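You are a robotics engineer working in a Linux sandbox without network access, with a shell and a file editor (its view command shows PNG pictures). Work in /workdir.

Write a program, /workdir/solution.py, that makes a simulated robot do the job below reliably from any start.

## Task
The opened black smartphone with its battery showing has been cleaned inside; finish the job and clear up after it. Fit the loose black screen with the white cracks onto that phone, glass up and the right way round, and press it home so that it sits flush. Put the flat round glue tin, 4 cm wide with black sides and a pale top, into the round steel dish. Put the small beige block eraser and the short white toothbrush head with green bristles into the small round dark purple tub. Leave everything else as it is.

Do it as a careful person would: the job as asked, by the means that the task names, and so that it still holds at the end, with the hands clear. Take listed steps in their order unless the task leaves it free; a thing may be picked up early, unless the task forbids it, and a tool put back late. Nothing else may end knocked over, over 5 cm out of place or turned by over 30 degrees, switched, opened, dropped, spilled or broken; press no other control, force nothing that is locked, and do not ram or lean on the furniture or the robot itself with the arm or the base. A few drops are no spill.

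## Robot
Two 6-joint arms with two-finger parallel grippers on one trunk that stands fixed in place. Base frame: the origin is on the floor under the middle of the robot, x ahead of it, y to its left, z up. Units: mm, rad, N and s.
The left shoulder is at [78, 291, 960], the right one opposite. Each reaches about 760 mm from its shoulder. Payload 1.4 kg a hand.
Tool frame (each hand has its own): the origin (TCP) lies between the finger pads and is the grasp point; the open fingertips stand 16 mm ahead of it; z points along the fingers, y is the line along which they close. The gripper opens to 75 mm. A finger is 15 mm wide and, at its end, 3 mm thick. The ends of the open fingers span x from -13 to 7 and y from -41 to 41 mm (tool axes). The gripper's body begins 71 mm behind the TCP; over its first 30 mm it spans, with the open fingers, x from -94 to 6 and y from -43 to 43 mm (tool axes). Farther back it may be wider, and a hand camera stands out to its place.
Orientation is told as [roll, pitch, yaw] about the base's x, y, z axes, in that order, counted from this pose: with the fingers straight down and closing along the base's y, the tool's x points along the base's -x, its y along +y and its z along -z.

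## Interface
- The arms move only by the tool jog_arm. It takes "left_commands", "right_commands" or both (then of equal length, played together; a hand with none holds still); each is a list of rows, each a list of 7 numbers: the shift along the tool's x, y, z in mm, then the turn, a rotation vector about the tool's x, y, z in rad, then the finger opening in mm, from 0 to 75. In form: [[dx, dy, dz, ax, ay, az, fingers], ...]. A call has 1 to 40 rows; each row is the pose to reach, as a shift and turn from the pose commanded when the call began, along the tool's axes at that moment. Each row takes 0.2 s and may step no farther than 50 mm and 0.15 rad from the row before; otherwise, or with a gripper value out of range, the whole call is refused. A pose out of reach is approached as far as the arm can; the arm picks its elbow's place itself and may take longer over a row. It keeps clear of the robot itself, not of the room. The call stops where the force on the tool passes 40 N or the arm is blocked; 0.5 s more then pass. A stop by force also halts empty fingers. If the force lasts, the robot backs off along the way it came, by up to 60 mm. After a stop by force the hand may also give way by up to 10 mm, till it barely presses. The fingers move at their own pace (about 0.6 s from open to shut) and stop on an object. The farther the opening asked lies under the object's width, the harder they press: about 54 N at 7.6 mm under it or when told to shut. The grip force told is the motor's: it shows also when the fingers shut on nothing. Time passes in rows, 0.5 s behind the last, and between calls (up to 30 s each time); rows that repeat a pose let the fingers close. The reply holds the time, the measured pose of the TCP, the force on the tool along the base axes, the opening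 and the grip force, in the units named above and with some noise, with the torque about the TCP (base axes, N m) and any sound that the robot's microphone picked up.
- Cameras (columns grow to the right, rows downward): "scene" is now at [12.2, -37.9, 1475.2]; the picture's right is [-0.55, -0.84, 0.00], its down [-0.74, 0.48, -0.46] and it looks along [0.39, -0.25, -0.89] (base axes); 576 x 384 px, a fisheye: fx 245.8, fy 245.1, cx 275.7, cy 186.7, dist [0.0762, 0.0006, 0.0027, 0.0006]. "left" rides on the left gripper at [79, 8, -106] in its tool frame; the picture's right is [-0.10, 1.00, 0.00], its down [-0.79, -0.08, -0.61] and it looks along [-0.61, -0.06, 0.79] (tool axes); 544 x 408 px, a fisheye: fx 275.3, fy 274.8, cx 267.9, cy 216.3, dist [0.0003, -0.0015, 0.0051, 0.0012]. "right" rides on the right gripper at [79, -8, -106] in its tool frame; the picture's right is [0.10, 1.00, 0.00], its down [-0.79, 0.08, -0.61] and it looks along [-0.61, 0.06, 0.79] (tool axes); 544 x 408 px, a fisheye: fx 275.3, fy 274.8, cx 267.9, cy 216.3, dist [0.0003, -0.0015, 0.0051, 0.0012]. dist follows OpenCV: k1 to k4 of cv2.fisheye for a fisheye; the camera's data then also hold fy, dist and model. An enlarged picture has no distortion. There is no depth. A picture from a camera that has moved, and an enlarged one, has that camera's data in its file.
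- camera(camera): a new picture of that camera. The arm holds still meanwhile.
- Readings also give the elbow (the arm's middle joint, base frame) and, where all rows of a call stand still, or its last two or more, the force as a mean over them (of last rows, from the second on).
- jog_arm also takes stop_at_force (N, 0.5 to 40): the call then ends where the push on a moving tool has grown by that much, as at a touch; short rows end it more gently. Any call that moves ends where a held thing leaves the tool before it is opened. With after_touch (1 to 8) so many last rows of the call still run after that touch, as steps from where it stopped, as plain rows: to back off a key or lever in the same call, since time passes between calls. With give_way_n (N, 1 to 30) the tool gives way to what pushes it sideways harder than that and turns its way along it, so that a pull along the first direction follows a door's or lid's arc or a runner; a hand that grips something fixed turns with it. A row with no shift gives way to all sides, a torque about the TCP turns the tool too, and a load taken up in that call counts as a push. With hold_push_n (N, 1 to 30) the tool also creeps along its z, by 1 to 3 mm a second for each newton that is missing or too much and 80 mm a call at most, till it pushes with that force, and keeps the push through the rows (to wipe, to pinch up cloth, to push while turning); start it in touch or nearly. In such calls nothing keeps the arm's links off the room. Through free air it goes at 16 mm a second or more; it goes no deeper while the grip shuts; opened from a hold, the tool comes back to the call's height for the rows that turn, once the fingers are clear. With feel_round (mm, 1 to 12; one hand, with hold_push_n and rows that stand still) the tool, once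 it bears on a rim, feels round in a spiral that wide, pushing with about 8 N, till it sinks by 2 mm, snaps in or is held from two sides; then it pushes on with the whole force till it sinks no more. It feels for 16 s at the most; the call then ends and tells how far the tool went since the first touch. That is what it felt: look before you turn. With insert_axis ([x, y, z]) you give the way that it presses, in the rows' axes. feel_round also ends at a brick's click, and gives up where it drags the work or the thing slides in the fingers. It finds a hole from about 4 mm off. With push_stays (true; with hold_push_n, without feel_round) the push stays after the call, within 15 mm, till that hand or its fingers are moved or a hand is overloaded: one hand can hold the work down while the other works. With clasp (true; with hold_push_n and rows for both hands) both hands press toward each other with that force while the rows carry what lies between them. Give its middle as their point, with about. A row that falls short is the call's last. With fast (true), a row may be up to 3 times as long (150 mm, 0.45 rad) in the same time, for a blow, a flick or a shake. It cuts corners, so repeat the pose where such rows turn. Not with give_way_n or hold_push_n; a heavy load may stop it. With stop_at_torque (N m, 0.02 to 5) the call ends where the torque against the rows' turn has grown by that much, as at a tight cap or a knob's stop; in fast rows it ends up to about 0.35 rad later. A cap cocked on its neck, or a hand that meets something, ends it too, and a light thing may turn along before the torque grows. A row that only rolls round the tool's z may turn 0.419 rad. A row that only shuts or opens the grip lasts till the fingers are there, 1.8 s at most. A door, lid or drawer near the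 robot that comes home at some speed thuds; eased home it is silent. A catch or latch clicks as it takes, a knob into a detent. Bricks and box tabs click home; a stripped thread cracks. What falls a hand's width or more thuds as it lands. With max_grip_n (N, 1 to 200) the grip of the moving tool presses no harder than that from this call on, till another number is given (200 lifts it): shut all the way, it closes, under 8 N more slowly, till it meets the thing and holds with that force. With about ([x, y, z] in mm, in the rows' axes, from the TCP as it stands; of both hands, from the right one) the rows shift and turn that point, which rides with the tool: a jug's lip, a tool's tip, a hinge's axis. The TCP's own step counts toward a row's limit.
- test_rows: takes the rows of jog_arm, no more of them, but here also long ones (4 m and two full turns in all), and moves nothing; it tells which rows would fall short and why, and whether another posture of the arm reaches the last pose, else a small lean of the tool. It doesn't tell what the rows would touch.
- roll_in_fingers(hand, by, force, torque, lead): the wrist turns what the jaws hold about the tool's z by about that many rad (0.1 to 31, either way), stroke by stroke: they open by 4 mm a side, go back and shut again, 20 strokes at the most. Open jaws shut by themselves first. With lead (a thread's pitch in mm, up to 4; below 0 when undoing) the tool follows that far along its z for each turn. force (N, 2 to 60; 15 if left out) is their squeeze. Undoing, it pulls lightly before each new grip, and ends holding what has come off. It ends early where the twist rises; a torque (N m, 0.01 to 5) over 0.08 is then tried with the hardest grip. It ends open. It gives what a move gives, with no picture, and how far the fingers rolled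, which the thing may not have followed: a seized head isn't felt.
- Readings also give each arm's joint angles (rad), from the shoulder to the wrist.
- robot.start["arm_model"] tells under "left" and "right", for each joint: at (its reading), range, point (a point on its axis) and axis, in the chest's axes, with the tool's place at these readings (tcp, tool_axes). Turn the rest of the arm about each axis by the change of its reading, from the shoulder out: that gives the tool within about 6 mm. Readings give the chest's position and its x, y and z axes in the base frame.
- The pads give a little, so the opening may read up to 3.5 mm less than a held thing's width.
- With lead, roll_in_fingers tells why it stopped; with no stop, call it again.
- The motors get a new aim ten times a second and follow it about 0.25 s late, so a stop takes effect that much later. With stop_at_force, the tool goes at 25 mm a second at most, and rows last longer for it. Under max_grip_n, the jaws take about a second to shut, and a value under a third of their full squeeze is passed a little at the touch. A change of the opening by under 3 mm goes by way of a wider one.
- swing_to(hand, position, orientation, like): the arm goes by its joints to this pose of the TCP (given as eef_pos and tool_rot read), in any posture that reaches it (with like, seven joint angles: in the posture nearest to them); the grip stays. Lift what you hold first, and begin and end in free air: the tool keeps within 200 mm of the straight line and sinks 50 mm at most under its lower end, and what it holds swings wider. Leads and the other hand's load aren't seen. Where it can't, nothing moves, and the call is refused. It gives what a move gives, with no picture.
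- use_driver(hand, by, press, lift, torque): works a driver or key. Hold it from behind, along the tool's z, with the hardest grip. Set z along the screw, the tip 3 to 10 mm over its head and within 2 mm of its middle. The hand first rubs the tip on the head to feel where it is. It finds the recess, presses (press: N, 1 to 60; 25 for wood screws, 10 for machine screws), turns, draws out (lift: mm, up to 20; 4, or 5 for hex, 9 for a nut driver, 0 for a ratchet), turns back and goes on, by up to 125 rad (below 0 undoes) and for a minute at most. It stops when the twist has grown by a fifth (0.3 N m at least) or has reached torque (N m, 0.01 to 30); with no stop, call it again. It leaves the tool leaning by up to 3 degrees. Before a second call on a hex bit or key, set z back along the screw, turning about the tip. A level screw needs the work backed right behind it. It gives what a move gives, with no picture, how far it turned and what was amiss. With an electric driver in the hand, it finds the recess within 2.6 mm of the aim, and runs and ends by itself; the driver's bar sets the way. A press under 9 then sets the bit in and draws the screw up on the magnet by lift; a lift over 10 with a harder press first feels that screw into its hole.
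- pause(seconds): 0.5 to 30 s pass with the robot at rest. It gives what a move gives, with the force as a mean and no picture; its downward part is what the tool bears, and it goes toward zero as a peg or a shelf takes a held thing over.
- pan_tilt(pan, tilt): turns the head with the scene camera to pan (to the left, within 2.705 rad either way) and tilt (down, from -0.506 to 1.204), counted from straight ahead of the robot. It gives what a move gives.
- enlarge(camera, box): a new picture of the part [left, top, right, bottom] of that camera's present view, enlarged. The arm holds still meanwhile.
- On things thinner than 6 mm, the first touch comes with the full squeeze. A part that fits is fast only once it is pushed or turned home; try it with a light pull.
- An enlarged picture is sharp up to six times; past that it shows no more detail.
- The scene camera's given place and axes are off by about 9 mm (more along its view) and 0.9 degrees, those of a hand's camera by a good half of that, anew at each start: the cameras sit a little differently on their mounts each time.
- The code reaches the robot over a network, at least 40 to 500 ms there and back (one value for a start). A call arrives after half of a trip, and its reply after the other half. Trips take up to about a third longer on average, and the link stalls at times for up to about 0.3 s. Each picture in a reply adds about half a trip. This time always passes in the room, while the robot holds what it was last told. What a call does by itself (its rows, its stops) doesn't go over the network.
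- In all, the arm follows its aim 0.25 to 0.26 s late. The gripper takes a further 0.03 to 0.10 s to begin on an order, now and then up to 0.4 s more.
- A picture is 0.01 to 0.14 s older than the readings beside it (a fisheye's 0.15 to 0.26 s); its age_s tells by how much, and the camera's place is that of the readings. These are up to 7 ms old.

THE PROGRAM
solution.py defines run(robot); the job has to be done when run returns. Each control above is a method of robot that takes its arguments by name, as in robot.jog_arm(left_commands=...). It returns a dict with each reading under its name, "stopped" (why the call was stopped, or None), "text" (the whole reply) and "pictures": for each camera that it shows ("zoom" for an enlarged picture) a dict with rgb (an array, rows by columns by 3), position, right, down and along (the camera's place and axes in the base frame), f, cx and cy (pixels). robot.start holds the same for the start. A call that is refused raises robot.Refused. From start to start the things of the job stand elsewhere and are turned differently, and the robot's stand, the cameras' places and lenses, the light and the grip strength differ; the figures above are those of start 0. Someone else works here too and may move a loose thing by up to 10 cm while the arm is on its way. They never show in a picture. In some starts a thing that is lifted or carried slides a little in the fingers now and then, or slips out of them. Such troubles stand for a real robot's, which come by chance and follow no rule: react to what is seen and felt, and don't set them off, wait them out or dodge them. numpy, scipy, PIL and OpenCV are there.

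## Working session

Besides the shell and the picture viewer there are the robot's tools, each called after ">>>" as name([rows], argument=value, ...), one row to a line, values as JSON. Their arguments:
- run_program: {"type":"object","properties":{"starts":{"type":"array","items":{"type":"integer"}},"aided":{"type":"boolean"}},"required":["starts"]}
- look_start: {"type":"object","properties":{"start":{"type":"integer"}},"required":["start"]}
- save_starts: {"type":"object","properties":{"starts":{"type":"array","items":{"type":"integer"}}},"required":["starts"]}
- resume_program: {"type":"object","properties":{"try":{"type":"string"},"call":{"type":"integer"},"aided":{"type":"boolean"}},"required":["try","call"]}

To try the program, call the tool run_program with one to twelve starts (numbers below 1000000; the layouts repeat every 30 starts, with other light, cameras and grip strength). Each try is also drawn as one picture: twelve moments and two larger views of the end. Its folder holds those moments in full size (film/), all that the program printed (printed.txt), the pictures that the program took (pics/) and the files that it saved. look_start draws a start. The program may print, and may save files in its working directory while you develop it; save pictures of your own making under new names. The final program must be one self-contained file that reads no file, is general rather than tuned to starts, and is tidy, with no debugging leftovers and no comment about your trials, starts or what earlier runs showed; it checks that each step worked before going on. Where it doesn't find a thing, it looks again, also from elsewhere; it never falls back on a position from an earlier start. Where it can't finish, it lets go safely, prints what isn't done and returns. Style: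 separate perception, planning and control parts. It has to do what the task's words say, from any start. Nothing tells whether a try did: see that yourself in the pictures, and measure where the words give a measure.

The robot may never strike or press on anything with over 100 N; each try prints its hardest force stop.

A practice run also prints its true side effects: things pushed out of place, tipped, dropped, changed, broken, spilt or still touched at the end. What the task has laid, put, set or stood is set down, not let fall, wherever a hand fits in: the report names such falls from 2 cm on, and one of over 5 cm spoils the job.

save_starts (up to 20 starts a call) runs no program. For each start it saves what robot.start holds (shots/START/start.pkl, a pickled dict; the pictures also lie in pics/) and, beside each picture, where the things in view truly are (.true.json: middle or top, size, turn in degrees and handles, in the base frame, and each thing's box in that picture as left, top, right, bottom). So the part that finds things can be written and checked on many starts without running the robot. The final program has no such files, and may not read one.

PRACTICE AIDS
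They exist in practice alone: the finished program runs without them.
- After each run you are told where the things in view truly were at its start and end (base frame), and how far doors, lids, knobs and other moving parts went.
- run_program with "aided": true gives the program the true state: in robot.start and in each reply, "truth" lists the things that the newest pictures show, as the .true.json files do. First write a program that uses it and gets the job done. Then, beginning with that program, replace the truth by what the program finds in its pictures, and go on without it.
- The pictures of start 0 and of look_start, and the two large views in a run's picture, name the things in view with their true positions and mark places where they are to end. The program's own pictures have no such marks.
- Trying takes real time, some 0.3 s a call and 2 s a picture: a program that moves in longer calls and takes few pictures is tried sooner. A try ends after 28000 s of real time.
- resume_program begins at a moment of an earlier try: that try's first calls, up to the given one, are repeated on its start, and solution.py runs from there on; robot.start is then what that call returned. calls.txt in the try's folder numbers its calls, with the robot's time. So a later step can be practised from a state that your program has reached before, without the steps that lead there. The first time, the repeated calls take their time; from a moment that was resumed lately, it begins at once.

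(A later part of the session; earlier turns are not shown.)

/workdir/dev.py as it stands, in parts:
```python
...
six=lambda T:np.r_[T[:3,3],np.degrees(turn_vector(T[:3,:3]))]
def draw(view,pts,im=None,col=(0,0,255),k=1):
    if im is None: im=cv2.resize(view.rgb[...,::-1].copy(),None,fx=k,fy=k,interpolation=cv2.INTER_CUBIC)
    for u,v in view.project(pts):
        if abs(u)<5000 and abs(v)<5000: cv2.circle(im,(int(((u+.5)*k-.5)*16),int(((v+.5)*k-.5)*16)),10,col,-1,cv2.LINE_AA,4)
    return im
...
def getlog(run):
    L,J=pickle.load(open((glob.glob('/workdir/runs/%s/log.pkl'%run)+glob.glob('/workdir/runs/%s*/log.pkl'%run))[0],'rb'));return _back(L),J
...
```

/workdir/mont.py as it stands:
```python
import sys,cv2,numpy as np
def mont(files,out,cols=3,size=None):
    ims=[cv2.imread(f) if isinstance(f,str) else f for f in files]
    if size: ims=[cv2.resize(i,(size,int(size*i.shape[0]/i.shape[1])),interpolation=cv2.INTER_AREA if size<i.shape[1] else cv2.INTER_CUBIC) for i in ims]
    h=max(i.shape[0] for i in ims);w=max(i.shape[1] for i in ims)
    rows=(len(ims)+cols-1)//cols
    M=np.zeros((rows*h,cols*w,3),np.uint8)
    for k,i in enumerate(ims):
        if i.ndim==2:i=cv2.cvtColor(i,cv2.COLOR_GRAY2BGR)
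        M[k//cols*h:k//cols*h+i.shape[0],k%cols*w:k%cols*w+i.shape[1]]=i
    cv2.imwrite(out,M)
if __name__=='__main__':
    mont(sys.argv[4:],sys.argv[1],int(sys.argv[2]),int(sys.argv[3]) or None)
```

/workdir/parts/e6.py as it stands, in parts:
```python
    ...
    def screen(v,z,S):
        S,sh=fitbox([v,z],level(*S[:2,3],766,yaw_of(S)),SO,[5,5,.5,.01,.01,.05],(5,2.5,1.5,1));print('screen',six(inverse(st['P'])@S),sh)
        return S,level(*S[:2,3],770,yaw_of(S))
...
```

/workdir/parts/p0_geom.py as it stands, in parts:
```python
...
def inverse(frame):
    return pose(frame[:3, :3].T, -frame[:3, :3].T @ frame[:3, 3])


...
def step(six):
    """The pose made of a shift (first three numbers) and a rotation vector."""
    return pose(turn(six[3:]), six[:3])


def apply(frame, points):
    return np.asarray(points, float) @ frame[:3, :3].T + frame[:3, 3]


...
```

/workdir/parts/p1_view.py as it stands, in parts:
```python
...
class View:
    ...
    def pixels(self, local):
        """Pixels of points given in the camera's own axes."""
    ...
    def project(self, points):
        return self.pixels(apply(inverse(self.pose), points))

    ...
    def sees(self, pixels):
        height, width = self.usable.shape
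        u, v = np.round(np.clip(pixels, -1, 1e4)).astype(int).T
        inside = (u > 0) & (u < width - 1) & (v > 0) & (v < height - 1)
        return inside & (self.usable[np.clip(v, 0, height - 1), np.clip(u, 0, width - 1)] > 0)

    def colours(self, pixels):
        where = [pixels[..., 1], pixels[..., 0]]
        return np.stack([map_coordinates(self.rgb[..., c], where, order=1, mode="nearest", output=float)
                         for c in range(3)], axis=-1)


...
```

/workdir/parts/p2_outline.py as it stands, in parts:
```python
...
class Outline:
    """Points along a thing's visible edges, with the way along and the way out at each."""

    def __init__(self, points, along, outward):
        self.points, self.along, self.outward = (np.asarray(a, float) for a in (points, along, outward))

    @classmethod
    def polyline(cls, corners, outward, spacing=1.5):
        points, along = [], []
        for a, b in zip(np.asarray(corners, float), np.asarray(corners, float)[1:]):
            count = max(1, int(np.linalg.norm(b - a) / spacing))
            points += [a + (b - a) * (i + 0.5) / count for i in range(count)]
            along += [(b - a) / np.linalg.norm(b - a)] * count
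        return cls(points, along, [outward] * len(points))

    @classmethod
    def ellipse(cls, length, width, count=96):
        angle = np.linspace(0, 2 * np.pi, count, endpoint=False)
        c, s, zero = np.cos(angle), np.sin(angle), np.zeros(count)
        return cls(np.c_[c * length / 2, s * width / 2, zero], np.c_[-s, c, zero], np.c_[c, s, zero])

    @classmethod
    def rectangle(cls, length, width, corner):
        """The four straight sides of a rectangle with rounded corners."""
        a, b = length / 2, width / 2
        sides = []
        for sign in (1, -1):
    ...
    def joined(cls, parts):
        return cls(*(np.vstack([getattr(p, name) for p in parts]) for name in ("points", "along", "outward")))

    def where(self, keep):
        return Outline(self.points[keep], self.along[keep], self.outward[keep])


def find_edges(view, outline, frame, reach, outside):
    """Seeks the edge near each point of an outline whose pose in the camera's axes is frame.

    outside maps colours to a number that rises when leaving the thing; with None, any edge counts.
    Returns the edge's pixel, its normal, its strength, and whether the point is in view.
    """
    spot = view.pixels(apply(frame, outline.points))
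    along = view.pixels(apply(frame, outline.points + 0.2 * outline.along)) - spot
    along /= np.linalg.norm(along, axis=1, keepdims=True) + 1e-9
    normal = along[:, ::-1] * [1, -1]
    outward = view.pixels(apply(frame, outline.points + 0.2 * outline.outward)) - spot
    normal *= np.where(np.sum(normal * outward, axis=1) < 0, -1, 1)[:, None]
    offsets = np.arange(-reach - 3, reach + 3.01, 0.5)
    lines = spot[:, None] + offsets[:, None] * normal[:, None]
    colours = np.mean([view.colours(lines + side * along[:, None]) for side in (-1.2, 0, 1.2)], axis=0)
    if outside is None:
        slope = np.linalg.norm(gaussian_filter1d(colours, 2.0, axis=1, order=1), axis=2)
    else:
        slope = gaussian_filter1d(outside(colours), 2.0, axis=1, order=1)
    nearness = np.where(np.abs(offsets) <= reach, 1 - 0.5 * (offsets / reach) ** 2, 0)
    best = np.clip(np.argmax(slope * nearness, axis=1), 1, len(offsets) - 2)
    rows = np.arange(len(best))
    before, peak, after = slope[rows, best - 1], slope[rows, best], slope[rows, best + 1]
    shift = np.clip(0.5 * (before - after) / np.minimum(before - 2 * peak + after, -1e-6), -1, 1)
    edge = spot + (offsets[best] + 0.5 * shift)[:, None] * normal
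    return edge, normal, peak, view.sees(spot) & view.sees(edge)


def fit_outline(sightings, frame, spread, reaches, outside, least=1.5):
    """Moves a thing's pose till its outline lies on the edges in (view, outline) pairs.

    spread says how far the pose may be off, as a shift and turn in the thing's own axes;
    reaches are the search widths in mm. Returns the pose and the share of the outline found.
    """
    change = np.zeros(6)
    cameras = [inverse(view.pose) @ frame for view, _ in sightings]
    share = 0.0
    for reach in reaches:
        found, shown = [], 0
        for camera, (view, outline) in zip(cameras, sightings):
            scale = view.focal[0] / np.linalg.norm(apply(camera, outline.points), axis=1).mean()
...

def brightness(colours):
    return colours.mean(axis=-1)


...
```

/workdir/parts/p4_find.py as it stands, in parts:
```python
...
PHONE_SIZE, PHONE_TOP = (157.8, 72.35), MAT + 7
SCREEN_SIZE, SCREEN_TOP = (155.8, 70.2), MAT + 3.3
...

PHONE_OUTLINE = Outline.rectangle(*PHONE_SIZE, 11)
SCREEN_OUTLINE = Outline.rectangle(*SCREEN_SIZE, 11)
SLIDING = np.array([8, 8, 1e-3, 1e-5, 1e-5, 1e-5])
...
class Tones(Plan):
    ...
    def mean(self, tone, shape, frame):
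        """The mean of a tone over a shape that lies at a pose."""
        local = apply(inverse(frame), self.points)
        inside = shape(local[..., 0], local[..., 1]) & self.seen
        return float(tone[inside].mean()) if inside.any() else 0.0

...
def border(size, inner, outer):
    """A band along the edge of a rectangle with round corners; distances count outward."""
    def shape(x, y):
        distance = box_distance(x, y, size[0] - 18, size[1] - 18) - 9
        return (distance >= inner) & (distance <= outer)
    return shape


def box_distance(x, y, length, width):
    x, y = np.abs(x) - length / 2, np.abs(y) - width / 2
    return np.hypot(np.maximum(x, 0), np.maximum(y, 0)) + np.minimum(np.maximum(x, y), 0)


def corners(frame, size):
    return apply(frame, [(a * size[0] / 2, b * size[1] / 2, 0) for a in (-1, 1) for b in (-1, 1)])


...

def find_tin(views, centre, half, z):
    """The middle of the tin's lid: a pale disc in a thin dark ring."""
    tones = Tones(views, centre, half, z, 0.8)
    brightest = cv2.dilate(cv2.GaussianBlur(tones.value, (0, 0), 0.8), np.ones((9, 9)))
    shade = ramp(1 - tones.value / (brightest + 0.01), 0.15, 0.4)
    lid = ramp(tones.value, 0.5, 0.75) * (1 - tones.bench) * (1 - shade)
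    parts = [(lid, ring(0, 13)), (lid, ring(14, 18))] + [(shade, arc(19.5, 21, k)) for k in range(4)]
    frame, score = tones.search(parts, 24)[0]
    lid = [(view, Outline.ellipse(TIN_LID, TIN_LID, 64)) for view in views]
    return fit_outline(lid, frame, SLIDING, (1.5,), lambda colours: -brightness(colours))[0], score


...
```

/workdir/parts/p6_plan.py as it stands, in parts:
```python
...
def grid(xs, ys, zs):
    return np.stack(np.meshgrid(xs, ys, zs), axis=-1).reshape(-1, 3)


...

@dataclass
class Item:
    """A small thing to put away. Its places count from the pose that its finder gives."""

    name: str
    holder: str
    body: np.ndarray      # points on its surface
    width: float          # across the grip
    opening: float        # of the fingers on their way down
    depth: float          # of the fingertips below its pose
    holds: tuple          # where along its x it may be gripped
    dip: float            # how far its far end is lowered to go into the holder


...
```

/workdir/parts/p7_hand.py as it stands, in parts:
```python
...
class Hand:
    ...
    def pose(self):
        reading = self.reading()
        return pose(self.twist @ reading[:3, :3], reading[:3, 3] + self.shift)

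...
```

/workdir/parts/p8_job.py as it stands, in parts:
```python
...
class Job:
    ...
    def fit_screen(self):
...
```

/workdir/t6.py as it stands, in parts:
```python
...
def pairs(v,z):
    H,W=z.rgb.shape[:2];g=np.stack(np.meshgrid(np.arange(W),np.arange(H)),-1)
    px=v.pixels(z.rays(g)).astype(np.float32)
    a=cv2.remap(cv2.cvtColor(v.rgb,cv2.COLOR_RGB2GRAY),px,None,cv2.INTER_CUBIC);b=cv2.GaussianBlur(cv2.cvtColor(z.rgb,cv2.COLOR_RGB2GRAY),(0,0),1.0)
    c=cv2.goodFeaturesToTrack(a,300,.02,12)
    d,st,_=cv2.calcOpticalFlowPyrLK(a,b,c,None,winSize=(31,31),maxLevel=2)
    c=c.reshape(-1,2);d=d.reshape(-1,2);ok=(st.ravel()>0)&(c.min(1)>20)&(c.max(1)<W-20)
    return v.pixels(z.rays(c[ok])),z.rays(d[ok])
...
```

View /workdir/v/m.png

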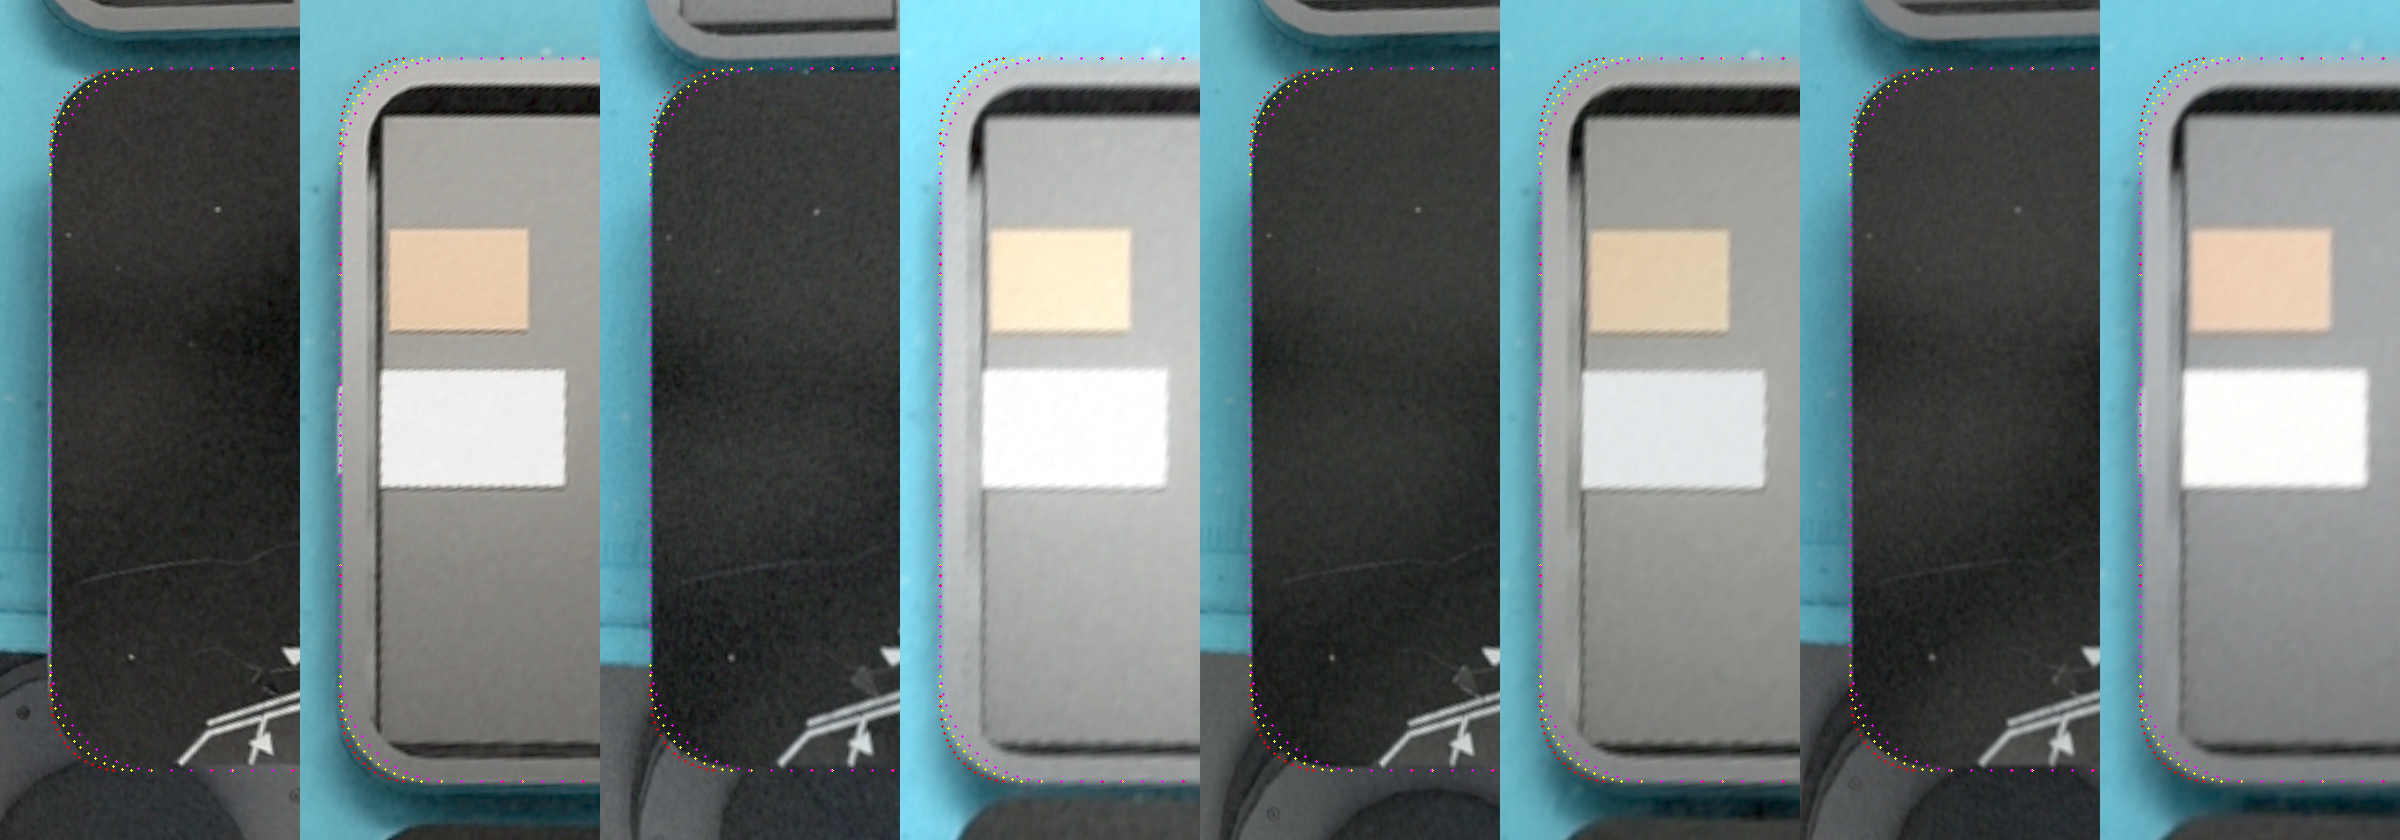

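```bash
cd /workdir; cp -r parts v/parts_ctx4; python3 - <<'E'
import re
p='parts/p2_outline.py';s=open(p).read()
old=s[s.index('    @classmethod\n    def rectangle'):s.index('    @classmethod\n    def joined')]
new='''    @classmethod
    def rectangle(cls, length, width, corner):
        """A rectangle with rounded corners."""
        a, b = length / 2, width / 2
        arcs = cls.ellipse(2 * corner, 2 * corner, 64)
        arcs.points += np.sign(arcs.outward + 1e-9) * [a - corner, b - corner, 0]
        parts = [arcs]
        for sign in (1, -1):
            parts.append(cls.polyline([(corner - a, sign * b, 0), (a - corner, sign * b, 0)], (0, sign, 0), 2.0))
            parts.append(cls.polyline([(sign * a, corner - b, 0), (sign * a, b - corner, 0)], (sign, 0, 0), 1.0))
        return cls.joined(parts)

'''
s=s.replace(old,new)
old=s[s.index('def fit_outline'):s.index('def brightness')]
new='''def fit_outline(sightings, frame, spread, reaches, outside, covered=None):
    """Moves a thing's pose till its outline lies on the edges in (view, outline) pairs.

    spread says how far the pose may be off, as a shift and turn in the thing's own axes, and reaches
    are the search widths in mm. covered tells the pixels of a view that show something in front of the
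    thing: an edge there only says that the thing ends no farther out.
    Returns the pose and the share of the outline that agrees with it.
    """
    change, share, spread = np.zeros(6), 0.0, np.asarray(spread, float)
    for reach in reaches:
        found, noise, limit, shown = [], [], [], 0
        for view, outline in sightings:
            camera = inverse(view.pose) @ frame
            scale = view.focal[0] / np.linalg.norm(apply(camera, outline.points), axis=1).mean()
            edge, normal, strength, seen = find_edges(view, outline, camera @ step(change), max(reach * scale, 2.0), outside)
            good = seen & (strength > 1.5)
            hidden = covered(view, edge) if covered else np.zeros(len(edge), bool)
            shown += np.sum(seen & ~hidden)
            found.append((view, camera, outline.points[good], edge[good], normal[good]))
            noise.append(np.full(good.sum(), max(0.4, 0.1 * reach * scale)))
            limit.append(np.where(hidden[good], 0, -np.inf))
        noise, limit = np.concatenate(noise), np.concatenate(limit)
        if len(noise) < 12:
            return frame, 0.0

        def misses(six):
            return np.maximum(limit, np.concatenate([
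                np.sum((view.pixels(apply(camera @ step(six), points)) - edge) * normal, axis=1)
                for view, camera, points, edge, normal in found]))

        for _ in range(4):
            weight = 1 / (3 * noise * (1 + (misses(change) / (2 * noise)) ** 2))
            change = least_squares(lambda six: np.r_[misses(six) * weight, six / spread], change,
                                   x_scale=spread, max_nfev=3).x
        share = float(np.sum((np.abs(misses(change)) < 1.2) & (limit < 0)) / max(shown, 12))
    return frame @ step(change), share


'''
s=s.replace(old,new)
s=s.replace('''    outside maps colours to a number that rises when leaving the thing; with None, any edge counts.''','''    outside maps colours to a number that rises when leaving the thing.''')
s=s.replace('''    if outside is None:
        slope = np.linalg.norm(gaussian_filter1d(colours, 2.0, axis=1, order=1), axis=2)
    else:
        slope = gaussian_filter1d(outside(colours), 2.0, axis=1, order=1)
''','''    slope = gaussian_filter1d(outside(colours), 2.0, axis=1, order=1)
''')
open(p,'w').write(s)
E
cat > a.py <<'E'
from dev import *
for run in sorted(glob.glob('runs/02[23]_*')):
    L,J=getlog(run[5:])
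    se=[k for k in L if k[0]=='see']
    out=[]
    for k in se:
        if abs(k[4][0,3]-se[0][4][0,3])>30: continue
        v=k[1][1];F=k[4]
        pts=apply(F,grid(np.linspace(-70,70,15),np.linspace(-30,30,7),[0]));px=v.project(pts);px=px[v.sees(px)]
        b=brightness(v.colours(px));out.append('%d/%d'%(np.median(b),np.percentile(b,80)))
    kk=[k for k in se if abs(k[4][0,3]-se[0][4][0,3])>30]
    if kk:
        v=kk[0][1][1];F=kk[0][4];o=Outline.rectangle(154.8,69.3,9);px=v.project(apply(F,o.points));px=px[v.sees(px)]
        out.append('rim %s'%np.percentile(brightness(v.colours(px)),[10,50,90]).round())
    print(run[5:],out)
E
python3 a.py
```

```text
022_start1 ['24/32', '8/13', '9/13', '24/32', '8/14', '8/13', '9/16', 'rim [ 71. 106. 159.]']
022_start5 ['22/35', '16/22', '12/25', '11/26', '13/27', 'rim [ 91. 121. 159.]']
022_start8 ['19/22', '8/16', '10/17', '11/18', '11/17', '13/21', 'rim [ 71. 105. 153.]']
023_start10 ['18/23', '8/15', '8/14', '10/16', 'rim [ 62.  92. 127.]']
023_start11 ['23/32', '17/25', '20/29', '17/26', '28/34', '19/29', '16/26', '18/28', 'rim [ 28. 137. 172.]']
023_start12 ['19/23', '12/18', '10/16', '10/15', 'rim [ 97. 152. 205.]']
023_start13 ['16/20', '6/12', '8/14', '6/11', '7/13', 'rim [ 66. 114. 145.]']
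023_start14 ['13/20', '9/15', '8/15', '9/16', 'rim [ 77. 113. 136.]']
023_start15 ['19/28', '8/16', '11/19', '7/15', '16/25', 'rim [ 61.  91. 136.]']
023_start2 ['10/16', '7/15', '7/14', '7/13', '7/13', 'rim [ 73. 112. 151.]']
023_start28 ['9/17', '5/13', '7/16', '5/13', 'rim [ 68.  94. 148.]']
023_start3 ['8/12', '6/11', '5/9', '7/11', '7/12', 'rim [ 65.  93. 148.]']
023_start6 ['15/22', '8/15', '8/15', '9/16', '9/16', 'rim [ 74. 108. 145.]']
023_start7 ['12/16', '8/14', '7/12', '8/14', 'rim [ 71. 103. 136.]']
023_start9 ['20/25', '11/17', '10/17', '9/16', 'rim [100. 148. 181.]']
```

```bash
cd /workdir; python3 - <<'E'
p='parts/p2_outline.py';s=open(p).read()
s+='''

def beyond_black(colours):
    """Rises where the black glass ends, whatever lies next to it."""
    values = brightness(colours)
    return np.minimum(values, np.percentile(values, 15) + 38)
'''
open(p,'w').write(s)
p='parts/p4_find.py';s=open(p).read()
s=s.replace('''PHONE_OUTLINE = Outline.rectangle(*PHONE_SIZE, 11)
SCREEN_OUTLINE = Outline.rectangle(*SCREEN_SIZE, 11)''','''PHONE_OUTLINE = Outline.rectangle(*PHONE_SIZE, 10)
SCREEN_OUTLINE = Outline.rectangle(*SCREEN_SIZE, 9)''')
s=s.replace('''def find_tin(''','''def fit_screen(views, frame, spread, reaches):
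    """The screen's pose near an expected one in a hand's views, and the share of its outline that shows."""
    return fit_outline([(view, SCREEN_OUTLINE) for view in views], frame, spread, reaches, beyond_black)


def fit_phone(views, frame, screen, spread, reaches):
    """The same for the phone, from what shows of it past the screen."""
    def covered(view, pixels):
        camera = inverse(screen) @ view.pose
        rays = view.rays(pixels) @ camera[:3, :3].T
        x, y, _ = (camera[:3, 3] - rays * camera[2, 3] / rays[:, 2:]).T
        return border(SCREEN_SIZE, -np.inf, 0.45)(x, y)

    return fit_outline([(view, PHONE_OUTLINE) for view in views], frame, spread, reaches, cyanness, covered)


def find_tin(''')
open(p,'w').write(s)
E
cat > a.py <<'E'
from dev import *
ims=[]
for run in sorted(glob.glob('runs/023_*')):
    L,J=getlog(run[5:])
    ab=[k for k in L if k[0]=='above'][:2]
    say=open(run+'/say.txt').read().split('\n')
    print(run[5:],[l[:110] for l in say if l.startswith('laid')][:1])
    ph=None
    for _,v,tool,held,phone in ab:
        t=time.time()
        S,sh=fit_screen([v],tool@held,[4,1,2,.02,.04,.02],(4,2,1))
        P,sh2=fit_phone([v],phone,S,[4,4,2,.005,.005,.02],(8,4,2,1))
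        print('   slide',six(inverse(tool@held)@S).round(1),round(sh,2),'rel',six(inverse(P)@S).round(1),round(sh2,2),round(time.time()-t,2))
    im=draw(v,apply(S,SCREEN_OUTLINE.points),k=2,col=(0,255,0));draw(v,apply(P,PHONE_OUTLINE.points),im,k=2);ims.append(im[0:640,330:800])
mont(ims,'v/m.png',4)
E
python3 a.py
```

```text
023_start10 []Traceback (most recent call last):
  File "/workdir/a.py", line 14, in <module>
    im=draw(v,apply(S,SCREEN_OUTLINE.points),k=2,col=(0,255,0));draw(v,apply(P,PHONE_OUTLINE.points),im,k=2);ims.append(im[0:640,330:800])
            ^
NameError: name 'v' is not defined
```

```bash
cd /workdir; sed -i 's/    ph=None/    if not ab: continue/' a.py; python3 a.py
```

```text
023_start10 []
023_start11 ['laid phone=([462, -44, 766], -93, 0, [763, 770]) screen=([451, -41, 771], -93, 0, [770, 772])']
   slide [ 0.1 -0.5 -2.4  0.1 -1.   0. ] 0.77 rel [ 0.2 -2.3  9.3  0.4 -0.8  0.2] 0.49 0.09
   slide [ 0.1 -0.5 -2.4  0.1 -0.8 -0.1] 0.77 rel [-0.8  0.6 -0.6  0.  -0.7 -0.2] 0.52 0.09
023_start12 ['laid phone=([460, -44, 766], -93, 0, [763, 770]) screen=([460, -43, 771], -93, 0, [770, 772])']
   slide [ 0.2 -0.  -3.2 -0.3 -1.6 -0.1] 0.9 rel [-0.5  1.1  8.6  0.  -1.4  0. ] 1.0 0.09
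   slide [ 0.1 -0.1 -3.3 -0.3 -1.6 -0.1] 0.9 rel [-0.5  0.5  2.3 -0.3 -1.8 -0.1] 1.0 0.09
023_start13 ['laid phone=([459, -94, 766], -93, 0, [763, 770]) screen=([457, -93, 771], -93, 0, [769, 772])']
   slide [ 0.1 -0.3 -1.8  0.4 -0.7 -0.2] 0.81 rel [ 1.4  1.6 11.6  0.7 -0.6 -0.2] 1.0 0.09
   slide [ 0.1 -0.2 -1.7  0.3 -0.6 -0.2] 0.76 rel [ 2.1 -0.8  4.2 -0.1 -0.8 -0.1] 0.86 0.1
023_start14 ['laid phone=([460, -44, 766], -93, 0, [763, 770]) screen=([457, -43, 771], -93, 0, [769, 772])']
   slide [ 0.1 -0.1 -1.6  0.3 -0.7  0.1] 0.84 rel [ 2.2  2.6 13.   0.3 -0.7  0. ] 1.0 0.09
   slide [ 0.1 -0.3 -1.3  0.3 -0.5 -0.1] 0.88 rel [ 1.1  1.  -0.7  0.1 -0.2 -0.2] 0.9 0.09
023_start15 ['laid phone=([460, 6, 766], -93, 0, [763, 770]) screen=([459, 6, 771], -93, 0, [770, 772])']
   slide [ 0.8 -0.1 -2.1  0.3 -0.6  0.2] 0.87 rel [ 1.5  0.6 11.3  0.5 -0.4  0. ] 0.94 0.09
   slide [ 0.9 -0.1 -2.1 -0.  -0.6  0.1] 0.86 rel [ 1.9 -0.2  3.  -0.1 -0.7  0.1] 0.93 0.09
023_start2 ['laid phone=([409, -44, 766], -93, 0, [763, 770]) screen=([408, -42, 771], -93, 1, [768, 773])']
   slide [ 0.2 -0.3 -2.5  0.  -0.9 -0. ] 0.88 rel [ 1.5  2.5 10.7  0.2 -0.8 -0.3] 1.0 0.09
   slide [ 0.1 -0.5 -2.1  0.1 -0.7 -0. ] 0.86 rel [ 0.6  1.2 -1.4 -0.  -0.6 -0.2] 0.92 0.09
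023_start28 ['laid phone=([410, 6, 766], -93, 0, [763, 770]) screen=([403, 7, 771], -92, 0, [770, 772])']
   slide [ 0.3 -0.  -0.2 -0.5  0.5  0. ] 0.76 rel [ 1.5 -4.  13.2 -0.6  0.7  0.2] 1.0 0.08
   slide [ 0.2  0.1  0.1 -0.5  0.7 -0. ] 0.78 rel [ 1.5 -1.6 -0.  -0.4  0.8  0.1] 0.89 0.09
023_start3 ['laid phone=([461, -44, 766], -93, 0, [763, 770]) screen=([461, -42, 771], -93, 0, [770, 772])']
   slide [ 0.6  0.  -2.   0.  -0.5  0. ] 0.85 rel [ 2.   1.2 12.3  0.2 -0.4  0.1] 0.99 0.09
   slide [ 0.6 -0.1 -1.7  0.  -0.3  0. ] 0.87 rel [ 1.8  0.4  4.9  0.  -0.5  0.2] 0.95 0.09
023_start6 ['laid phone=([460, -44, 766], -93, 0, [763, 770]) screen=([458, -44, 771], -93, 0, [769, 772])']
   slide [-0.5 -0.2 -1.4 -0.  -0.7 -0.1] 0.84 rel [-0.6  2.9 10.5  0.1 -0.7 -0.2] 1.0 0.09
   slide [-0.5 -0.3 -1.5 -0.  -0.8 -0.1] 0.86 rel [-0.5  0.8  0.  -0.1 -0.4 -0.2] 0.99 0.09
023_start7 ['laid phone=([459, -94, 766], -93, 0, [763, 770]) screen=([458, -92, 771], -93, 1, [768, 773])']
   slide [-0.1 -0.2 -1.7  0.4 -1.   0. ] 0.8 rel [ 2.9  1.4  9.9  0.7 -1.1  0.1] 1.0 0.09
   slide [ 0.2 -0.4 -1.6  0.4 -0.7 -0.1] 0.85 rel [ 1.5  0.8 -0.7  0.4 -0.2 -0.1] 0.96 0.09
023_start9 ['laid phone=([410, -44, 766], -93, 0, [763, 770]) screen=([408, -42, 771], -93, 1, [768, 773])']
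   slide [ 0.1  0.1 -2.1  0.  -0.9  0.1] 0.84 rel [ 2.5  2.2 10.3  0.2 -0.9  0. ] 1.0 0.1
   slide [-0.1 -0.1 -1.9  0.  -0.9 -0.1] 0.87 rel [ 1.8  1.6  3.5 -0.2 -1.  -0. ] 0.96 0.09
```

View /workdir/v/m.png

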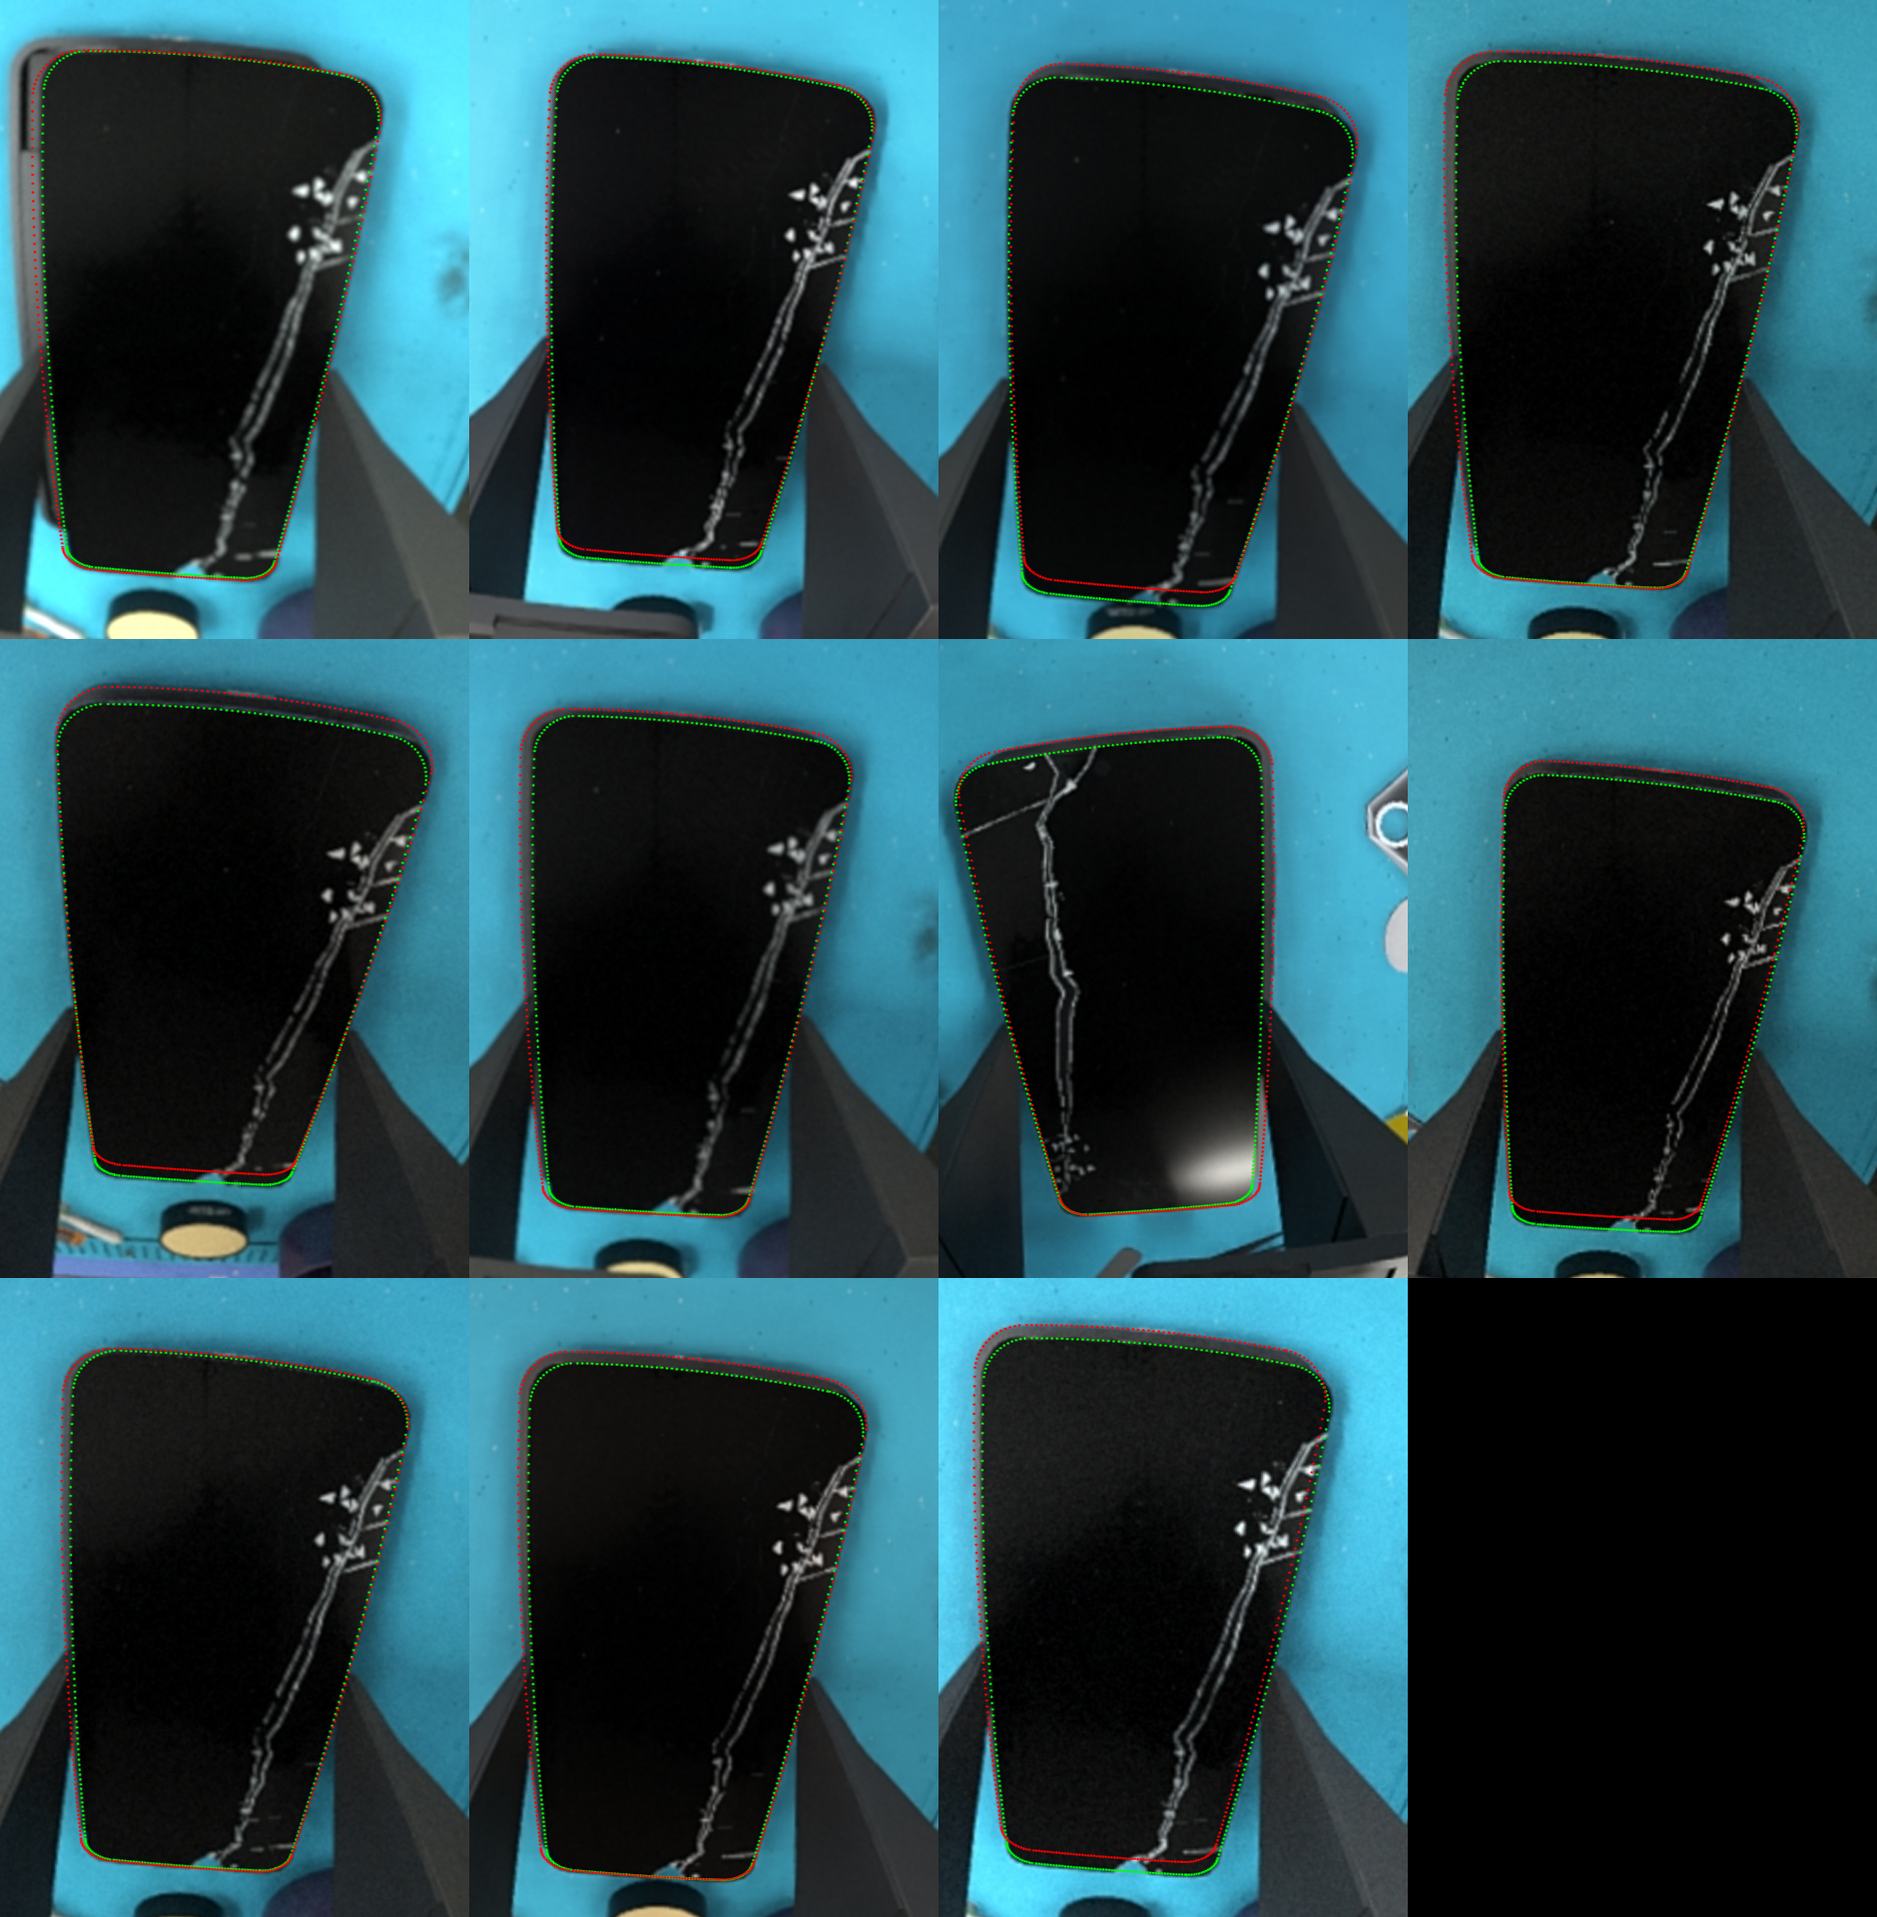

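```bash
cd /workdir; python3 - <<'E'
p='parts/p2_outline.py';s=open(p).read()
s=s[:s.index('\n\ndef beyond_black')]
old=s[s.index('def find_edges'):s.index('def brightness')]
new='''def find_edges(view, outline, frame, reach, outside):
    """Seeks the edge within reach mm of each point of an outline at a pose.

    outside maps colours to a number that rises when leaving the thing. Returns the edge's pixel,
    its normal, the pixels to a mm along that, whether the point is in view, and whether it has an edge.
    """
    spot = view.project(apply(frame, outline.points))
    along = view.project(apply(frame, outline.points + 0.2 * outline.along)) - spot
    along /= np.linalg.norm(along, axis=1, keepdims=True) + 1e-9
    normal = along[:, ::-1] * [1, -1]
    scale = 5 * np.sum(normal * (view.project(apply(frame, outline.points + 0.2 * outline.outward)) - spot), axis=1)
    normal *= np.where(scale < 0, -1, 1)[:, None]
    reach = max(2.0, reach * view.focal[0] / np.linalg.norm(apply(frame, outline.points) - view.pose[:3, 3], axis=1).mean())
    offsets = np.arange(-reach - 3, reach + 3.01, 0.5)
    lines = spot[:, None] + offsets[:, None] * normal[:, None]
    colours = np.mean([view.colours(lines + side * along[:, None]) for side in (-1.2, 0, 1.2)], axis=0)
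    slope = gaussian_filter1d(outside(colours), 2.0, axis=1, order=1)
    nearness = np.where(np.abs(offsets) <= reach, 1 - 0.5 * (offsets / reach) ** 2, 0)
    best = np.clip(np.argmax(slope * nearness, axis=1), 1, len(offsets) - 2)
    rows = np.arange(len(best))
    before, peak, after = slope[rows, best - 1], slope[rows, best], slope[rows, best + 1]
    shift = np.clip(0.5 * (before - after) / np.minimum(before - 2 * peak + after, -1e-6), -1, 1)
    edge = spot + (offsets[best] + 0.5 * shift)[:, None] * normal
    seen = view.sees(spot) & view.sees(edge)
    return Edges(edge, normal, np.abs(scale), np.full(len(edge), max(0.4, 0.1 * reach)), seen, seen & (peak > 1.5))


def robust_fit(misses, change, spread):
    """Refines the numbers that make misses, counted in their own errors, small; wild ones hardly count."""
    for _ in range(4):
        weight = 1 / (3 * (1 + (misses(change) / 2) ** 2))
        change = least_squares(lambda x: np.r_[misses(x) * weight, x / spread], change, x_scale=spread, max_nfev=3).x
    return change


def fit_outline(sightings, frame, spread, reaches, outside):
    """Moves a thing's pose till its outline lies on the edges in (view, outline) pairs.

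    spread says how far the pose may be off, as a shift and turn in the thing's own axes;
    reaches are the search widths in mm. Returns the pose and the share of the outline found.
    """
    change, share = np.zeros(6), 0.0
    for reach in reaches:
        edges = [find_edges(view, outline, frame @ step(change), reach, outside) for view, outline in sightings]
        noise = np.concatenate([edge.noise[edge.found] for edge in edges])
        if len(noise) < 12:
            return frame, 0.0

        def misses(six):
            return np.concatenate([
                np.sum((view.project(apply(frame @ step(six), outline.points)) - edge.pixels) * edge.normals, axis=1)[edge.found]
                for (view, outline), edge in zip(sightings, edges)])

        change = robust_fit(lambda six: misses(six) / noise, change, np.asarray(spread, float))
        share = float(np.sum(np.abs(misses(change)) < 1.2) / sum(edge.seen.sum() for edge in edges))
    return frame @ step(change), share


'''
new=new.replace('''    """Seeks the edge within reach mm of each point of an outline at a pose.

    outside maps colours to a number that rises when leaving the thing. Returns the edge's pixel,
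    its normal, the pixels to a mm along that, whether the point is in view, and whether it has an edge.
    """''','''    """Seeks the edge within reach mm of an outline at a pose; outside rates colours higher beyond the thing."""''')
new='''@dataclass
class Edges:
    """What a view shows near each point of an outline."""

    pixels: np.ndarray
    normals: np.ndarray
    scale: np.ndarray     # pixels to a mm, along the normal
    noise: np.ndarray     # in pixels
    seen: np.ndarray
    found: np.ndarray


'''+new
s=s.replace(old,new)
open(p,'w').write(s)
p='parts/p4_find.py';s=open(p).read()
old=s[s.index('def fit_screen('):s.index('def find_tin(')]
new='''def beyond(frame, slab, eye, rays):
    """How far rays from an eye pass outside of the top face of the screen or the phone."""
    (length, width), corner = slab
    eye, rays = apply(inverse(frame), eye), rays @ frame[:3, :3]
    x, y, _ = (eye - rays * eye[2] / rays[:, 2:]).T
    return box_distance(x, y, length - 2 * corner, width - 2 * corner) - corner


def fit_pair(views, frames, spreads, reaches):
    """Fits the poses of the screen and the phone to their joint silhouette, in views from one place.

    Returns the two poses, and for each the share of its own part of the silhouette that was found.
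    """
    change, eye = np.zeros(12), views[0].pose[:3, 3]
    moved = lambda twelve: [frames[0] @ step(twelve[:6]), frames[1] @ step(twelve[6:])]
    gaps = lambda twelve, rays: np.array([beyond(frame, slab, eye, rays) for frame, slab in zip(moved(twelve), SLABS)])
    for reach in reaches:
        edges = [(view, find_edges(view, outline, frame, reach, cyanness))
                 for frame, outline in zip(moved(change), SLAB_OUTLINES) for view in views]
        rays = np.vstack([view.rays(edge.pixels) @ view.pose[:3, :3].T for view, edge in edges])
        scale, noise, seen, found = (np.concatenate([getattr(edge, name) for _, edge in edges])
                                     for name in ("scale", "noise", "seen", "found"))
        if found.sum() < 12:
            return frames, [0.0, 0.0]
        change = robust_fit(lambda x: gaps(x, rays[found]).min(axis=0) * (scale / noise)[found], change, np.ravel(spreads))
    owner = np.repeat([0, 1], [len(views) * len(outline.points) for outline in SLAB_OUTLINES])
    expected = np.vstack([apply(frame, outline.points) - eye for frame, outline in zip(moved(change), SLAB_OUTLINES) for _ in views])
    exposed = seen & (gaps(change, expected).max(axis=0) > 0.3) & (gaps(change, expected).min(axis=0) > -0.01)
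    agrees = found & (np.abs(gaps(change, rays).min(axis=0)) * scale < 1.5)
    return moved(change), [np.sum(agrees & exposed & (owner == i)) / max(np.sum(exposed & (owner == i)), 12) for i in (0, 1)]


'''
s=s.replace(old,new)
s=s.replace('''PHONE_OUTLINE = Outline.rectangle(*PHONE_SIZE, 10)
SCREEN_OUTLINE = Outline.rectangle(*SCREEN_SIZE, 9)''','''SLABS = (SCREEN_SIZE, 9.0), (PHONE_SIZE, 10.0)
SLAB_OUTLINES = SCREEN_OUTLINE, PHONE_OUTLINE = [Outline.rectangle(*size, corner) for size, corner in SLABS]''')
open(p,'w').write(s)
E
cat > a.py <<'E'
from dev import *
ims=[]
for run in sorted(glob.glob('runs/023_*')):
    L,J=getlog(run[5:])
    ab=[k for k in L if k[0]=='above'][:2]
    say=open(run+'/say.txt').read().split('\n')
    print(run[5:],[l[:110] for l in say if l.startswith('laid')][:1])
    if not ab: continue
    for _,v,tool,held,phone in ab:
        t=time.time()
        (S,P),sh=fit_pair([v],[tool@held,phone],[[.5,.5,2,.01,.02,.01],[4,4,2,.005,.005,.02]],(10,5,2,1))
        print('   slide',six(inverse(tool@held)@S).round(1),'rel',six(inverse(P)@S).round(1),np.round(sh,2),round(time.time()-t,2))
    im=draw(v,apply(S,SCREEN_OUTLINE.points),k=2,col=(0,255,0));draw(v,apply(P,PHONE_OUTLINE.points),im,k=2);ims.append(im[0:640,330:800])
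mont(ims[:4],'v/m.png',4)
E
python3 a.py
```

```text
023_start10 []
023_start11 ['laid phone=([462, -44, 766], -93, 0, [763, 770]) screen=([451, -41, 771], -93, 0, [770, 772])']
   slide [ 0.  -0.3 -1.   0.1 -0.6 -0.1] rel [ 2.4  7.7 12.9  0.3 -0.6  0.4] [0.96 0.92] 0.12
   slide [-0.  -0.4 -0.9  0.  -0.6 -0.1] rel [ 2.4  8.5  6.9  0.1 -0.7  0.2] [0.96 0.92] 0.12
023_start12 ['laid phone=([460, -44, 766], -93, 0, [763, 770]) screen=([460, -43, 771], -93, 0, [770, 772])']
   slide [-0.2 -0.3 -2.  -0.2 -1.4 -0. ] rel [-0.8  0.8  9.4  0.2 -1.2  0.2] [0.97 0.  ] 0.09
   slide [-0.1 -0.6 -1.4 -0.1 -1.   0.1] rel [-0.7  0.5  6.  -0.  -1.1  0.1] [0.96 1.  ] 0.12
023_start13 ['laid phone=([459, -94, 766], -93, 0, [763, 770]) screen=([457, -93, 771], -93, 0, [769, 772])']
   slide [ 0.1 -0.1 -0.6  0.  -0.3  0. ] rel [ 1.3  1.7 13.5  0.3 -0.2  0.1] [0.94 1.  ] 0.12
   slide [ 0.4 -0.  -0.8 -0.  -0.3 -0. ] rel [ 2.4  0.2  8.5 -0.4 -0.5 -0. ] [0.93 1.  ] 0.13
023_start14 ['laid phone=([460, -44, 766], -93, 0, [763, 770]) screen=([457, -43, 771], -93, 0, [769, 772])']
   slide [-0.1 -0.1 -1.   0.  -0.7 -0.1] rel [ 2.   2.8 14.2  0.  -0.7 -0.2] [0.96 1.  ] 0.11
   slide [-0.2 -0.3 -0.5  0.1 -0.5 -0. ] rel [ 1.   3.   7.5 -0.1 -0.6 -0.3] [0.96 1.  ] 0.12
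023_start15 ['laid phone=([460, 6, 766], -93, 0, [763, 770]) screen=([459, 6, 771], -93, 0, [770, 772])']
   slide [-0.2 -0.1 -0.9 -0.  -0.7  0.1] rel [ 0.5  0.5 12.9  0.2 -0.5 -0.1] [0.96 1.  ] 0.12
   slide [ 0.4 -0.2 -1.3 -0.1 -0.7  0. ] rel [ 1.2  0.   5.7 -0.1 -0.8  0. ] [0.97 1.  ] 0.11
023_start2 ['laid phone=([409, -44, 766], -93, 0, [763, 770]) screen=([408, -42, 771], -93, 1, [768, 773])']
   slide [-0.1 -0.4 -1.2 -0.1 -0.7  0. ] rel [ 1.2  2.4 12.3  0.1 -0.7 -0.2] [0.96 1.  ] 0.12
   slide [-0.1 -0.4 -1.1 -0.1 -0.7  0. ] rel [ 0.3  3.   7.  -0.1 -0.9 -0.2] [0.96 1.  ] 0.12
023_start28 ['laid phone=([410, 6, 766], -93, 0, [763, 770]) screen=([403, 7, 771], -92, 0, [770, 772])']
   slide [-0.2 -0.   0.6  0.1  0.3  0.1] rel [ 1.  -4.  14.3  0.   0.4  0.3] [1. 1.] 0.12
   slide [-0.2 -0.1  0.6  0.1  0.2  0.1] rel [ 0.8 -3.7  8.4  0.2  0.1  0.1] [1. 1.] 0.12
023_start3 ['laid phone=([461, -44, 766], -93, 0, [763, 770]) screen=([461, -42, 771], -93, 0, [770, 772])']
   slide [-0.2 -0.1 -0.8 -0.  -0.6  0. ] rel [ 1.2  1.1 13.8  0.1 -0.4  0.1] [0.95 1.  ] 0.12
   slide [-0.1 -0.2 -0.8 -0.  -0.6 -0. ] rel [ 0.9  0.6  7.8 -0.  -0.7  0.2] [0.97 1.  ] 0.12
023_start6 ['laid phone=([460, -44, 766], -93, 0, [763, 770]) screen=([458, -44, 771], -93, 0, [769, 772])']
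   slide [-0.  -0.2 -0.7 -0.1 -0.5 -0. ] rel [-0.3  2.7 10.9  0.1 -0.4 -0.1] [0.96 1.  ] 0.12
   slide [ 0.  -0.3 -0.6 -0.1 -0.4 -0. ] rel [-0.2  2.   6.5 -0.2 -0.6 -0.1] [0.97 1.  ] 0.12
023_start7 ['laid phone=([459, -94, 766], -93, 0, [763, 770]) screen=([458, -92, 771], -93, 1, [768, 773])']
   slide [ 0.2 -0.1 -1.1  0.1 -0.8 -0.1] rel [ 3.2  1.5 10.4  0.4 -0.9 -0. ] [0.91 1.  ] 0.11
   slide [-0.2 -0.3 -0.7  0.1 -0.6 -0.1] rel [ 1.1  1.5  3.9  0.1 -0.7 -0.1] [0.94 1.  ] 0.13
023_start9 ['laid phone=([410, -44, 766], -93, 0, [763, 770]) screen=([408, -42, 771], -93, 1, [768, 773])']
   slide [-0.   0.1 -1.2 -0.1 -0.8 -0. ] rel [ 2.4  2.1 11.2  0.1 -0.8 -0.1] [0.95 1.  ] 0.12
   slide [-0.2 -0.2 -0.4 -0.  -0.4  0.1] rel [ 1.8  1.8  6.5 -0.2 -0.5  0.1] [0.96 1.  ] 0.13
```

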